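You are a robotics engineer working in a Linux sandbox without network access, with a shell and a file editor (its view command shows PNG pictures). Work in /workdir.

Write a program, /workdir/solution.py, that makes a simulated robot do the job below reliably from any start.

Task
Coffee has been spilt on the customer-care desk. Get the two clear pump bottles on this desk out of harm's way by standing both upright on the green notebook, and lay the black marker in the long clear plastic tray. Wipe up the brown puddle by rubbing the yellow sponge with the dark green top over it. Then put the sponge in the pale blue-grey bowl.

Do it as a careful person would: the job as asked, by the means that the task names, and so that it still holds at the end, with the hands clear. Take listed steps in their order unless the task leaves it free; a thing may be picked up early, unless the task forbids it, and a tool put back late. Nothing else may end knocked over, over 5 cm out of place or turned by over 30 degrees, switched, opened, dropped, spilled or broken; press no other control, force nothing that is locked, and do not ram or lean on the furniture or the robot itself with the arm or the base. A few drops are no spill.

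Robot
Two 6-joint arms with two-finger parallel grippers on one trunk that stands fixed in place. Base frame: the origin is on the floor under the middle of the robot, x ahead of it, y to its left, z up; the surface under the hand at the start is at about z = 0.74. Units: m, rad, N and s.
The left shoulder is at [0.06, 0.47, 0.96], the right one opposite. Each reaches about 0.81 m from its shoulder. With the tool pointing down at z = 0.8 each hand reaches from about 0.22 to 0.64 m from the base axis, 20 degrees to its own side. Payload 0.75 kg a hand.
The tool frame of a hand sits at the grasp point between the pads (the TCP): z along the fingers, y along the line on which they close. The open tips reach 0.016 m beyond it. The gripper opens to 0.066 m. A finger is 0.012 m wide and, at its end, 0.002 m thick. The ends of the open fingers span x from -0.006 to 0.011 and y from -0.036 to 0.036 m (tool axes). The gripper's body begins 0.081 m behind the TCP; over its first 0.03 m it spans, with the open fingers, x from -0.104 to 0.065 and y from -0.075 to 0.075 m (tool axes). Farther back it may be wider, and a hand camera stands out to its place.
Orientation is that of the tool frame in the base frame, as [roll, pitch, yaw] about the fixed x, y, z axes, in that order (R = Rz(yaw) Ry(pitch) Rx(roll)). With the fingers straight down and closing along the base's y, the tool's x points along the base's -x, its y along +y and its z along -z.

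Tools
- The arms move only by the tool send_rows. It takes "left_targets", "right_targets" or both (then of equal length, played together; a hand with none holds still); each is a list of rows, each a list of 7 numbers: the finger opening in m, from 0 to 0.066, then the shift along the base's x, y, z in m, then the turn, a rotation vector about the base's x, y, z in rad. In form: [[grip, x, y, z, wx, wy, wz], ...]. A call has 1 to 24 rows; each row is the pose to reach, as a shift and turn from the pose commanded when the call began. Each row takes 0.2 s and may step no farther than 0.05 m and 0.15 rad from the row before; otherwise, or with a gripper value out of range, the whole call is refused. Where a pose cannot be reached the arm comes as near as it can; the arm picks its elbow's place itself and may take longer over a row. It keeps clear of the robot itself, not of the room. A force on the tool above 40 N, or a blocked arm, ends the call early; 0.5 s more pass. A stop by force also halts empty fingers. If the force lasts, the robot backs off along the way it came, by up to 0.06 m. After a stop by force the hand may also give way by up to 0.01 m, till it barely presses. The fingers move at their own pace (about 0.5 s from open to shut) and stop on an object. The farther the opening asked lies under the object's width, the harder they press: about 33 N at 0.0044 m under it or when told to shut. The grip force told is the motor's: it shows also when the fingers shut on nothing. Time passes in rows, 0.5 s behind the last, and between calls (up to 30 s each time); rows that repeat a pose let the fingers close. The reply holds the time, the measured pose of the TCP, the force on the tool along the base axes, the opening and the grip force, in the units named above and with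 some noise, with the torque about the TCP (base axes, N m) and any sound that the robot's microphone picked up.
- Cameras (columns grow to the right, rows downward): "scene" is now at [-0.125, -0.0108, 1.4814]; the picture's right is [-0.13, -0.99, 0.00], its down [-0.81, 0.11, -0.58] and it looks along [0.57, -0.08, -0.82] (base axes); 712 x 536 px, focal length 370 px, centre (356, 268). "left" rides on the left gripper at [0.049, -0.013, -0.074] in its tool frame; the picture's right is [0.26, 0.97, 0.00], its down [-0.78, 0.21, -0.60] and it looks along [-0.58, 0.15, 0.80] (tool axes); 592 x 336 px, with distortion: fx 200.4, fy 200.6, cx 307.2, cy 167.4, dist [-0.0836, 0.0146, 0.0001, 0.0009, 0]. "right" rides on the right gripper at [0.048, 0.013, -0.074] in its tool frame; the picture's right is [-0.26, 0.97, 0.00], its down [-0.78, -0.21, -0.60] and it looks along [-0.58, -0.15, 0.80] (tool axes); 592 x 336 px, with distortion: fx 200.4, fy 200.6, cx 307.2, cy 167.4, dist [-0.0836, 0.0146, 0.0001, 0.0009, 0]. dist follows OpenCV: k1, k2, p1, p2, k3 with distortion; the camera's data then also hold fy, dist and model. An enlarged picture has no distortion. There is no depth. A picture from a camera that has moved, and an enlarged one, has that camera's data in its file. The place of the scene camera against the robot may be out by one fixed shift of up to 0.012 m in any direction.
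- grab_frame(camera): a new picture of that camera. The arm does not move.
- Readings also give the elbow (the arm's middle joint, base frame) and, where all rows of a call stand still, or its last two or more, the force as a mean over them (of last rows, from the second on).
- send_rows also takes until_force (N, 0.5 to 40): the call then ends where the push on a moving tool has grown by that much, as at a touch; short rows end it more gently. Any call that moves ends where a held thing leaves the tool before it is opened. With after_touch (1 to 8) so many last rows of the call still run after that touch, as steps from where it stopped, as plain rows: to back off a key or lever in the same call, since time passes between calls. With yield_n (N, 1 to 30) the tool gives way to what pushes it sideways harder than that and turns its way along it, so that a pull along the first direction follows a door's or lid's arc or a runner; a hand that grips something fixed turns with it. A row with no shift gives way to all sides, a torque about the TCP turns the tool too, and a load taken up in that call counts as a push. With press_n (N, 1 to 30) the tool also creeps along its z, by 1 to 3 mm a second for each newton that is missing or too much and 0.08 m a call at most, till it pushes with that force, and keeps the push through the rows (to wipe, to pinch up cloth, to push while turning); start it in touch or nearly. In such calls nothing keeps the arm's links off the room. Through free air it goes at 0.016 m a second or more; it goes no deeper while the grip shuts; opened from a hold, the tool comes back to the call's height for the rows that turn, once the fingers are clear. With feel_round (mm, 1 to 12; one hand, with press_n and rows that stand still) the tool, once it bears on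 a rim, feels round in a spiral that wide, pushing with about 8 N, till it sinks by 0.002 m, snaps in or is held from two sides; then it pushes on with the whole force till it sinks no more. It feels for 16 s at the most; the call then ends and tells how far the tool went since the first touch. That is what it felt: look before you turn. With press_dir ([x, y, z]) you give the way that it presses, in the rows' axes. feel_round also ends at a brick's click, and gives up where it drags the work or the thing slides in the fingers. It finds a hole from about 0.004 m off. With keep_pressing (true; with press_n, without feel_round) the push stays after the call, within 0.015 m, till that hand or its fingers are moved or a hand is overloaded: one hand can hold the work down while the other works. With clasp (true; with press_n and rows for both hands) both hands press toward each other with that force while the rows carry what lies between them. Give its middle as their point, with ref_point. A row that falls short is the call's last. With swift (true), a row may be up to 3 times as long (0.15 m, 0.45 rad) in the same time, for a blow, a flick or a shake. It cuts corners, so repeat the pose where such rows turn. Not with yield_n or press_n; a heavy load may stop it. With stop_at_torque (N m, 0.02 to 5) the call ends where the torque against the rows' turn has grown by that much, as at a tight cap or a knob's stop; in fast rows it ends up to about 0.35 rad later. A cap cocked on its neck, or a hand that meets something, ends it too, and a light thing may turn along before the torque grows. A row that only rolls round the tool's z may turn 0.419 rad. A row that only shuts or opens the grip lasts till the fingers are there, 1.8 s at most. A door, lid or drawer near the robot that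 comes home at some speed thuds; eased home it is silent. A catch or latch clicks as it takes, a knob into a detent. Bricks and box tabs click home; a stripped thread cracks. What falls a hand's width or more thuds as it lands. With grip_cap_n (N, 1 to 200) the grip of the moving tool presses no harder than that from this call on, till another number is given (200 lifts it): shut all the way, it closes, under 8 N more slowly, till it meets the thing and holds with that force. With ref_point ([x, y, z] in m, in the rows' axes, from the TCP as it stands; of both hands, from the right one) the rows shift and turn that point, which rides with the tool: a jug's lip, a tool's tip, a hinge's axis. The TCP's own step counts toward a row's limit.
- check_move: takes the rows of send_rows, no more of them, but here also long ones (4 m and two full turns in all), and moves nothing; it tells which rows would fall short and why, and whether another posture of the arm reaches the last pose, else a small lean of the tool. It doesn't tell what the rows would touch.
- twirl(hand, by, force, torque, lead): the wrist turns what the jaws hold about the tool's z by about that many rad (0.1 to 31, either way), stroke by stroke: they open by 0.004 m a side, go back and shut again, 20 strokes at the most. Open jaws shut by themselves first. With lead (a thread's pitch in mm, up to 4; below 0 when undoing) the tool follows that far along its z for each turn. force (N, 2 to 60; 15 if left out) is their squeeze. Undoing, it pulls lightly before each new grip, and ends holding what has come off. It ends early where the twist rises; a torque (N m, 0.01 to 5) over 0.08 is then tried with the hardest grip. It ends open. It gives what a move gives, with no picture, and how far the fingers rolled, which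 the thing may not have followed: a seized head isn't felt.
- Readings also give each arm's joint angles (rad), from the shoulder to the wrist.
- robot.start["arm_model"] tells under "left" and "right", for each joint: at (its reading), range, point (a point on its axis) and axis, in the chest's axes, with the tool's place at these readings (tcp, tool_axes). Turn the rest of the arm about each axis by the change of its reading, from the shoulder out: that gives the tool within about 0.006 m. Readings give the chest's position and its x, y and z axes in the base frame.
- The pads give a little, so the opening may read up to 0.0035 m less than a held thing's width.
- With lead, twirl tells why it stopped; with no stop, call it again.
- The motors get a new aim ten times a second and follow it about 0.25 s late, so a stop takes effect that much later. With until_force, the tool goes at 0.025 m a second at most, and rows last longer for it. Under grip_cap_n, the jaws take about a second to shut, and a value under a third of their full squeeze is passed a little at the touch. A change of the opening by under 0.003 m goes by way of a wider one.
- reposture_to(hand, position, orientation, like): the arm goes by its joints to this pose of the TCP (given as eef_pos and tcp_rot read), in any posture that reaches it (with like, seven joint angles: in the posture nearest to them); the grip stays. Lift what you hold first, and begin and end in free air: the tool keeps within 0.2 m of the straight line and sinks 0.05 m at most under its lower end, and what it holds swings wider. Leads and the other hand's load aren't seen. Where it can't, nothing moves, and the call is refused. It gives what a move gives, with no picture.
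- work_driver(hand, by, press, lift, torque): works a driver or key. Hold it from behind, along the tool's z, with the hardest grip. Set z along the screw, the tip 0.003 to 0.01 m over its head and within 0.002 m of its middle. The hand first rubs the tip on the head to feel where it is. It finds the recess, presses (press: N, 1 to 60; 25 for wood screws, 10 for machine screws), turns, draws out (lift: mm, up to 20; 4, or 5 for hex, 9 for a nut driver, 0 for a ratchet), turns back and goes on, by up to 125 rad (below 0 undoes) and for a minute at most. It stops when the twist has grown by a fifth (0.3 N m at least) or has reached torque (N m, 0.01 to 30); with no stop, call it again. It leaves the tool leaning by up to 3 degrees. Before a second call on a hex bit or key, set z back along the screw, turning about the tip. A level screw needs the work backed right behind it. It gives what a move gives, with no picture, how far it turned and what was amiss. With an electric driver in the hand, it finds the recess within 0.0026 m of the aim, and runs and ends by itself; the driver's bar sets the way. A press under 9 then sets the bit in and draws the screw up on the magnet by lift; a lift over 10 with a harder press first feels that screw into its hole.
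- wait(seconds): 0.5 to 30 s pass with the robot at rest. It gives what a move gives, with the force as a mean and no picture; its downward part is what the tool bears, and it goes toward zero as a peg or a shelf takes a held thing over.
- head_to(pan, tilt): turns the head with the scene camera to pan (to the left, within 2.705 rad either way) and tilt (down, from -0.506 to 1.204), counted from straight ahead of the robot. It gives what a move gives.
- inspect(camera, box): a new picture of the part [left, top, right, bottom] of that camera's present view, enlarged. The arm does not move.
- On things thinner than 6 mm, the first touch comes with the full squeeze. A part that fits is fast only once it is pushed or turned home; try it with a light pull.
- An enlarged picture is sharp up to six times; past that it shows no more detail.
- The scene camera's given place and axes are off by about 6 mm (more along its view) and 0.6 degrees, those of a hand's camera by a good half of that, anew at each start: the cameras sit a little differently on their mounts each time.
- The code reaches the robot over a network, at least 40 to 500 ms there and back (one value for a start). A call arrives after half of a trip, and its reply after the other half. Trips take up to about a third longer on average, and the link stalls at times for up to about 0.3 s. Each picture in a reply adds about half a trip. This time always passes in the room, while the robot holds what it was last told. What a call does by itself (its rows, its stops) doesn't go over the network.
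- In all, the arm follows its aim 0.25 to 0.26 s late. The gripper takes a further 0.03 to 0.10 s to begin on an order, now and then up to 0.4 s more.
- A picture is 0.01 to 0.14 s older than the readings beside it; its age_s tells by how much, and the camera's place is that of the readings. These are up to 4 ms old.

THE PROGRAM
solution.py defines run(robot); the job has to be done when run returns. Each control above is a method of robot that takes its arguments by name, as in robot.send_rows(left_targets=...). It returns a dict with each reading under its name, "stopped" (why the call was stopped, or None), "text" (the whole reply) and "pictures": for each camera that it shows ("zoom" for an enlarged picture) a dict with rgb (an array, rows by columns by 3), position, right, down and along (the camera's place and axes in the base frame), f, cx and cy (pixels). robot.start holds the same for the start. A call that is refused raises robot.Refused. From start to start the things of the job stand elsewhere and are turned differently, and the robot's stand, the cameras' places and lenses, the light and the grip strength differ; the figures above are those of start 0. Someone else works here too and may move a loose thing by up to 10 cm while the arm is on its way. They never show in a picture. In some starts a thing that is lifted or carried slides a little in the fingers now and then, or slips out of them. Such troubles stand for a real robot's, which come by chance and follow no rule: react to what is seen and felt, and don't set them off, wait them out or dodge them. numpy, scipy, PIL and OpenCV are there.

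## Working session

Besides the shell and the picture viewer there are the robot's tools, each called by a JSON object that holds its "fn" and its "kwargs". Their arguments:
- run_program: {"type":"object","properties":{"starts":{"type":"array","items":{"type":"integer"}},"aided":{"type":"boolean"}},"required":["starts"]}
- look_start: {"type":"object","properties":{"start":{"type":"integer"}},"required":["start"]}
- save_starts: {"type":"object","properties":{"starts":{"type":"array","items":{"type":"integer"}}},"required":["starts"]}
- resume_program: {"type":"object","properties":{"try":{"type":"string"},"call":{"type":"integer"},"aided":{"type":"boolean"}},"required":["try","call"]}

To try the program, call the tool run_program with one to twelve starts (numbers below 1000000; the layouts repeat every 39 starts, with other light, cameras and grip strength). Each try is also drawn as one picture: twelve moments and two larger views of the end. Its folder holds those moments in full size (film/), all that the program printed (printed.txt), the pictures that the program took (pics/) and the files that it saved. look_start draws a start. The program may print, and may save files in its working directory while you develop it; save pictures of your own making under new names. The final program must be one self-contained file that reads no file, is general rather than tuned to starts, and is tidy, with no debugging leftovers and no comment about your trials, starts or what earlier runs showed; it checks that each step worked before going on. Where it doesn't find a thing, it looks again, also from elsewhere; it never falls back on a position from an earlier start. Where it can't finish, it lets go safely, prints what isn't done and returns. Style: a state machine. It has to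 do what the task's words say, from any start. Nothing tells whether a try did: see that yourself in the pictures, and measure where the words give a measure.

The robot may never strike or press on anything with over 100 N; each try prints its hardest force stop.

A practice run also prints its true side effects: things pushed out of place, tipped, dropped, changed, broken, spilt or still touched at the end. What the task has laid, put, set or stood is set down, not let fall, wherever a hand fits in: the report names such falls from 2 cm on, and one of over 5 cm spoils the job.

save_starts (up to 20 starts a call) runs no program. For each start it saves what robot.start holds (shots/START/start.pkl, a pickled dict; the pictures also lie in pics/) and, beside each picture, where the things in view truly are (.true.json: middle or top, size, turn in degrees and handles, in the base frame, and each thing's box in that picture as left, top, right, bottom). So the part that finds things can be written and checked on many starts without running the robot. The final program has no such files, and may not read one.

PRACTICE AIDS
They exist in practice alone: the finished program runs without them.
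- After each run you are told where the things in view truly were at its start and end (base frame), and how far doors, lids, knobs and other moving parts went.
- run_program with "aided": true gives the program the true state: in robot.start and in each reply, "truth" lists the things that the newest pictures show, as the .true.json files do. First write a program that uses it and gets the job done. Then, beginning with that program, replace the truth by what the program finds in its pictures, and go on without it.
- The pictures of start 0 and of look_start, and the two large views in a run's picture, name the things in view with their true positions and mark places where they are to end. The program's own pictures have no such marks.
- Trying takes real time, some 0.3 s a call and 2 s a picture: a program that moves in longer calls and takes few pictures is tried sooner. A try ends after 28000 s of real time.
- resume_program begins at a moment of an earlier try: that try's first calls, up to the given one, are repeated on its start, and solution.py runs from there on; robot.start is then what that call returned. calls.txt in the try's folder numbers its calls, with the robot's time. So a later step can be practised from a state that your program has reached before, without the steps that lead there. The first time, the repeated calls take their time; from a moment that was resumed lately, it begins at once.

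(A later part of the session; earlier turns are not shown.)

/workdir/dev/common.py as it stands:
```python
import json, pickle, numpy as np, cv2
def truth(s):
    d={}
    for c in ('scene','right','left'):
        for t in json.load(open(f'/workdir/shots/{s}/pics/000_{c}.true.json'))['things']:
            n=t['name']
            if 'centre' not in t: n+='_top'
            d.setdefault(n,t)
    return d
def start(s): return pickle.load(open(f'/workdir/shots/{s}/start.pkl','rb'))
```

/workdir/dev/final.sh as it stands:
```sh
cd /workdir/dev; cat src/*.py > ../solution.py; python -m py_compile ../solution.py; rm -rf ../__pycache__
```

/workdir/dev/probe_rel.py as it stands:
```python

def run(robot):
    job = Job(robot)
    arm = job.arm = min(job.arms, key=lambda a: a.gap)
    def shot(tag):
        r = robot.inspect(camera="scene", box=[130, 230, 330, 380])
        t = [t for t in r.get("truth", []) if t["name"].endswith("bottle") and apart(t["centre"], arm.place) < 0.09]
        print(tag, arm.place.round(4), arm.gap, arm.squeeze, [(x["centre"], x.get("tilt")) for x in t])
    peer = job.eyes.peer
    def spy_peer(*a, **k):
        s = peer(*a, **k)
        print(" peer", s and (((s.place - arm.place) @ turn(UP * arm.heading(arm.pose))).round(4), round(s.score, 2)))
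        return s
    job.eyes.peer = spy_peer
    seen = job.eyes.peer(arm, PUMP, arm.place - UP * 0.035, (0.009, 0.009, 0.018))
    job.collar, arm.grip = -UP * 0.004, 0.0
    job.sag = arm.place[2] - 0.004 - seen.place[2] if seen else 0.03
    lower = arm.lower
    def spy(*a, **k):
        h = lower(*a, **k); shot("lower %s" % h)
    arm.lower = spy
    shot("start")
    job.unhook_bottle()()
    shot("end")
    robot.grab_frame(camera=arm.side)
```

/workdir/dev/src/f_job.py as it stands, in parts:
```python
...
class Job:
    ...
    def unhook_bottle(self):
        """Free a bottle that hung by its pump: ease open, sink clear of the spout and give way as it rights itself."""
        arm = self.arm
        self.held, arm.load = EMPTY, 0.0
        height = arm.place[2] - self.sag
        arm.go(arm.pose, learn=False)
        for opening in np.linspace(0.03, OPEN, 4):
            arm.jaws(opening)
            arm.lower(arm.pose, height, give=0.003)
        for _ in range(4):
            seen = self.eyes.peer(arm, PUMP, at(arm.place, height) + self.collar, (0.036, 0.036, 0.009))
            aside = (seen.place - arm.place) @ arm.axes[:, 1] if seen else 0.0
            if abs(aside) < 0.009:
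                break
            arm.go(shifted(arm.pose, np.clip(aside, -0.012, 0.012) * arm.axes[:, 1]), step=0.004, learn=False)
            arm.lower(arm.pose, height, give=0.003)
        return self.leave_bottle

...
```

{"fn": "resume_program", "kwargs": {"try": "062_start1061", "call": 99, "aided": true}}

```text
start 1061: the program ran to its end; ended at 184 s after 26 calls; force stops 0; side effects: sponge was laid on the spill, not wiped over it; picture: runs/070_start1061/film.png
truly, at the start (base frame, m): front sanitizer bottle middle [0.555, -0.08, 0.835], turned -80.0 degrees; notebook middle [0.386, 0.124, 0.746], turned 166.0 degrees; back sanitizer bottle middle [0.611, -0.215, 0.831], turned 179.0 degrees; marker middle [0.48, -0.333, 0.749], turned -180.0 degrees; acrylic pen tray top [0.403, -0.43, 0.743], turned -180.0 degrees; sponge middle [0.294, -0.116, 0.756]; plastic bowl middle [0.34, -0.26, 0.768], turned -180.0 degrees; back sanitizer bottle pump middle [0.607, -0.215, 0.942], slid to -0.0 (shut 0.0, open 0.013); front sanitizer bottle pump middle [0.552, -0.078, 0.95], slid to -0.0 (shut 0.0, open 0.013); mug middle [0.59, 0.63, 0.787], turned 20.0 degrees; marker cap middle [0.479, -0.38, 0.75], turned -180.0 degrees; acrylic pen tray middle [0.403, -0.43, 0.764], turned -180.0 degrees; coaching phone mute key middle [0.658, 0.731, 0.801], slid to 0.0 (shut 0.0, open 0.002); coaching phone speaker key middle [0.641, 0.731, 0.78], slid to 0.0 (shut 0.0, open 0.002); coaching phone hold key middle [0.676, 0.731, 0.823], slid to 0.0 (shut 0.0, open 0.002); control key middle [0.591, -0.434, 0.754], slid to 0.0 (shut 0.0, open 0.003)
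truly, at the end (base frame, m): front sanitizer bottle middle [0.408, 0.172, 0.848], turned -56.0 degrees; notebook middle [0.386, 0.124, 0.746], turned 166.0 degrees; back sanitizer bottle middle [0.364, 0.078, 0.844], turned -142.0 degrees; acrylic pen tray top [0.403, -0.43, 0.743], turned -180.0 degrees; sponge middle [0.294, -0.116, 0.756]; plastic bowl middle [0.34, -0.26, 0.768], turned -180.0 degrees; back sanitizer bottle pump middle [0.361, 0.075, 0.955], slid to -0.0 (shut 0.0, open 0.013); front sanitizer bottle pump middle [0.404, 0.173, 0.963], slid to -0.0 (shut 0.0, open 0.013); extension card middle [0.56, 0.16, 0.74], turned -94.0 degrees; mug middle [0.59, 0.63, 0.787], turned 20.0 degrees
truly, parts that move: back sanitizer bottle pump slides from 0 (shut) to 13 (open) mm: -0 at the start, -0 to -0 on the way, -0 at the end; front sanitizer bottle pump slides from 0 (shut) to 13 (open) mm: -0 at the start, -0 to -0 on the way, -0 at the end; coaching phone mute key slides from 0 (shut) to 2 (open) mm: 0 at the start, 0 to 0 on the way, 0 at the end; coaching phone speaker key slides from 0 (shut) to 2 (open) mm: 0 at the start, 0 to 0 on the way, 0 at the end; coaching phone hold key slides from 0 (shut) to 2 (open) mm: 0 at the start, 0 to 0 on the way, 0 at the end; control key slides from 0 (shut) to 3 (open) mm: 0 at the start, 0 to 0 on the way, 0 at the end; caps key slides from 0 (shut) to 3 (open) mm: 0 at the start, 0 to 0 on the way, 0 at the end; tab key slides from 0 (shut) to 3 (open) mm: 0 at the start, 0 to 0 on the way, 0 at the end
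 peer (array([-0.0016,  0.0023, -0.0442]), np.float64(0.72))
start [0.3627 0.0824 0.9597] 0.0207 23.4 [([0.364, 0.079, 0.844], 1)]
lower True [0.3625 0.0827 0.9613] 0.0297 0.0 [([0.364, 0.078, 0.844], 0)]
lower True [0.3631 0.0841 0.9651] 0.0417 0.1 [([0.364, 0.078, 0.844], 0)]
lower True [0.3636 0.0852 0.9689] 0.0538 0.1 [([0.364, 0.078, 0.844], 0)]
lower True [0.3642 0.085  0.9701] 0.0658 0.0 [([0.364, 0.078, 0.844], 0)]
 peer (array([-0.0072,  0.003 , -0.0557]), np.float64(0.52))
end [0.3273 0.0183 0.9963] 0.0658 0.0 [([0.364, 0.078, 0.844], 0)]
```

```bash
cd /workdir/dev; sed -i 's/arm.lower(arm.pose, height, give=0.003)/arm.lower(arm.pose, height, give=0.008)/' src/f_job.py; grep -c "height, give=0.008" src/f_job.py; cat src/*.py probe_rel.py > ../solution.py
```

```text
2
```

{"fn": "resume_program", "kwargs": {"try": "062_start1061", "call": 99, "aided": true}}

```text
start 1061: the program ran to its end; ended at 206 s after 37 calls; force stops 0; side effects: sponge was laid on the spill, not wiped over it; picture: runs/071_start1061/film.png
truly, at the start (base frame, m): front sanitizer bottle middle [0.555, -0.08, 0.835], turned -80.0 degrees; notebook middle [0.386, 0.124, 0.746], turned 166.0 degrees; back sanitizer bottle middle [0.611, -0.215, 0.831], turned 179.0 degrees; marker middle [0.48, -0.333, 0.749], turned -180.0 degrees; acrylic pen tray top [0.403, -0.43, 0.743], turned -180.0 degrees; sponge middle [0.294, -0.116, 0.756]; plastic bowl middle [0.34, -0.26, 0.768], turned -180.0 degrees; back sanitizer bottle pump middle [0.607, -0.215, 0.942], slid to -0.0 (shut 0.0, open 0.013); front sanitizer bottle pump middle [0.552, -0.078, 0.95], slid to -0.0 (shut 0.0, open 0.013); mug middle [0.59, 0.63, 0.787], turned 20.0 degrees;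 marker cap middle [0.479, -0.38, 0.75], turned -180.0 degrees; acrylic pen tray middle [0.403, -0.43, 0.764], turned -180.0 degrees; coaching phone mute key middle [0.658, 0.731, 0.801], slid to 0.0 (shut 0.0, open 0.002); coaching phone speaker key middle [0.641, 0.731, 0.78], slid to 0.0 (shut 0.0, open 0.002); coaching phone hold key middle [0.676, 0.731, 0.823], slid to 0.0 (shut 0.0, open 0.002); control key middle [0.591, -0.434, 0.754], slid to 0.0 (shut 0.0, open 0.003)
truly, at the end (base frame, m): front sanitizer bottle middle [0.408, 0.172, 0.848], turned -56.0 degrees; notebook middle [0.386, 0.124, 0.746], turned 166.0 degrees; back sanitizer bottle middle [0.364, 0.078, 0.844], turned -142.0 degrees; acrylic pen tray top [0.403, -0.43, 0.743], turned -180.0 degrees; sponge middle [0.294, -0.116, 0.756]; plastic bowl middle [0.34, -0.26, 0.768], turned -180.0 degrees; back sanitizer bottle pump middle [0.361, 0.075, 0.955], slid to -0.0 (shut 0.0, open 0.013); front sanitizer bottle pump middle [0.404, 0.173, 0.963], slid to -0.0 (shut 0.0, open 0.013); extension card middle [0.56, 0.16, 0.74], turned -94.0 degrees; mug middle [0.59, 0.63, 0.787], turned 20.0 degrees; ticket card middle [0.57, 0.32, 0.74], turned -87.0 degrees
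truly, parts that move: back sanitizer bottle pump slides from 0 (shut) to 13 (open) mm: -0 at the start, -0 to -0 on the way, -0 at the end; front sanitizer bottle pump slides from 0 (shut) to 13 (open) mm: -0 at the start, -0 to -0 on the way, -0 at the end; coaching phone mute key slides from 0 (shut) to 2 (open) mm: 0 at the start, 0 to 0 on the way, 0 at the end; coaching phone speaker key slides from 0 (shut) to 2 (open) mm: 0 at the start, 0 to 0 on the way, 0 at the end; coaching phone hold key slides from 0 (shut) to 2 (open) mm: 0 at the start, 0 to 0 on the way, 0 at the end; control key slides from 0 (shut) to 3 (open) mm: 0 at the start, 0 to 0 on the way, 0 at the end
 peer (array([-0.002 ,  0.0023, -0.0442]), np.float64(0.71))
start [0.3627 0.0824 0.9597] 0.0207 23.4 [([0.364, 0.079, 0.844], 1)]
lower False [0.3625 0.0843 0.9279] 0.0297 0.2 [([0.364, 0.078, 0.844], 0)]
lower False [0.3634 0.0851 0.9269] 0.0417 0.0 [([0.364, 0.078, 0.844], 0)]
lower True [0.3631 0.0869 0.9317] 0.0538 0.1 [([0.364, 0.078, 0.844], 0)]
lower False [0.3627 0.0879 0.9274] 0.0658 0.1 [([0.364, 0.078, 0.844], 0)]
 peer (array([-0.0112, -0.0006, -0.0121]), np.float64(0.86))
end [0.3274 0.0217 0.9535] 0.0658 0.1 [([0.364, 0.078, 0.844], 0)]
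```

{"fn": "resume_program", "kwargs": {"try": "062_start1068", "call": 54, "aided": true}}

```text
start 1068: the program ran to its end; ended at 169 s after 40 calls; force stops 0; side effects: sponge was laid on the spill, not wiped over it; picture: runs/072_start1068/film.png
truly, at the start (base frame, m): front sanitizer bottle middle [0.547, 0.059, 0.835], turned 172.0 degrees; notebook middle [0.331, 0.297, 0.746], turned -51.0 degrees; back sanitizer bottle middle [0.576, -0.034, 0.831], turned 124.0 degrees; marker middle [0.48, -0.233, 0.749], turned -180.0 degrees; acrylic pen tray top [0.402, -0.33, 0.743], turned 180.0 degrees; sponge middle [0.281, 0.074, 0.756]; plastic bowl middle [0.322, -0.164, 0.768], turned 88.0 degrees; front sanitizer bottle pump middle [0.55, 0.061, 0.95], slid to -0.0 (shut 0.0, open 0.013); back sanitizer bottle pump middle [0.573, -0.031, 0.942], slid to -0.0 (shut 0.0, open 0.013); extension card middle [0.56, 0.26, 0.74], turned -94.0 degrees; acrylic pen tray middle [0.402, -0.33, 0.764], turned 180.0 degrees; marker cap middle [0.479, -0.281, 0.75], turned -180.0 degrees
truly, at the end (base frame, m): front sanitizer bottle middle [0.364, 0.343, 0.848], turned 163.0 degrees; notebook middle [0.331, 0.297, 0.746], turned -51.0 degrees; back sanitizer bottle middle [0.576, -0.034, 0.831], turned 124.0 degrees; marker middle [0.48, -0.233, 0.749], turned -180.0 degrees; acrylic pen tray top [0.402, -0.33, 0.743], turned 180.0 degrees; sponge middle [0.281, 0.074, 0.756]; plastic bowl middle [0.322, -0.164, 0.768], turned 88.0 degrees; front sanitizer bottle pump middle [0.367, 0.345, 0.963], slid to -0.0 (shut 0.0, open 0.013); ticket card middle [0.57, 0.42, 0.74], turned -87.0 degrees; extension card middle [0.56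, 0.26, 0.74], turned -94.0 degrees; acrylic pen tray middle [0.402, -0.33, 0.764], turned 180.0 degrees; pencil middle [0.68, 0.408, 0.743], turned 180.0 degrees; marker cap middle [0.479, -0.281, 0.75], turned -180.0 degrees
truly, parts that move: front sanitizer bottle pump slides from 0 (shut) to 13 (open) mm: -0 at the start, -0 to -0 on the way, -0 at the end; back sanitizer bottle pump slides from 0 (shut) to 13 (open) mm: -0 at the start, -0 to -0 on the way, -0 at the end
 peer (array([ 0.0013,  0.0022, -0.0273]), np.float64(0.55))
start [0.3904 0.3334 0.9442] 0.0148 32.9 [([0.367, 0.327, 0.85], 10)]
lower True [0.3944 0.333  0.9357] 0.0298 0.7 [([0.365, 0.33, 0.85], 7)]
lower False [0.3951 0.3347 0.9223] 0.0418 0.1 [([0.36, 0.335, 0.849], 4)]
lower False [0.3975 0.3347 0.9235] 0.054 0.4 [([0.363, 0.338, 0.849], 3)]
lower False [0.3983 0.3342 0.9245] 0.066 0.1 [([0.364, 0.339, 0.848], 2)]
 peer (array([-0.0303,  0.0208, -0.0078]), np.float64(0.9))
lower False [0.4022 0.3471 0.9212] 0.066 0.0 [([0.364, 0.343, 0.848], 0)]
 peer (array([-0.0312,  0.0136, -0.0045]), np.float64(0.93))
lower False [0.4066 0.3588 0.922 ] 0.066 0.0 [([0.364, 0.343, 0.848], 0)]
 peer (array([-0.0301,  0.0017, -0.0041]), np.float64(0.95))
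end [0.3382 0.3805 0.9577] 0.066 0.0 [([0.364, 0.343, 0.848], 0)]
```

```bash
cd /workdir/dev; sh final.sh; awk 'length>120' ../solution.py; python -m pyflakes ../solution.py 2>&1 | head; timeout 250 python fake.py 3 2>&1 | tail -3; diff solution_062.py ../solution.py; cp ../solution.py solution_073.py; rm -rf src_v12; cp -r src src_v12
```

```text
python3.13: No module named pyflakes
The job is done.
ok 230 moves 589 s
1228a1229,1249
>         return self.leave_bottle if arm.gap > ON_COLLAR else self.unhook_bottle
> 
>     def unhook_bottle(self):
>         """Free a bottle that hung by its pump: ease open, sink clear of the spout and give way as it rights itself."""
>         arm = self.arm
>         self.held, arm.load = EMPTY, 0.0
>         height = arm.place[2] - self.sag
>         arm.go(arm.pose, learn=False)
>         for opening in np.linspace(0.03, OPEN, 4):
>             arm.jaws(opening)
>             arm.lower(arm.pose, height, give=0.008)
>         for _ in range(4):
>             seen = self.eyes.peer(arm, PUMP, at(arm.place, height) + self.collar, (0.036, 0.036, 0.009))
>             aside = (seen.place - arm.place) @ arm.axes[:, 1] if seen else 0.0
>             if abs(aside) < 0.009:
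>                 break
>             arm.go(shifted(arm.pose, np.clip(aside, -0.012, 0.012) * arm.axes[:, 1]), step=0.004, learn=False)
>             arm.lower(arm.pose, height, give=0.008)
>         return self.leave_bottle
> 
>     def leave_bottle(self):
```

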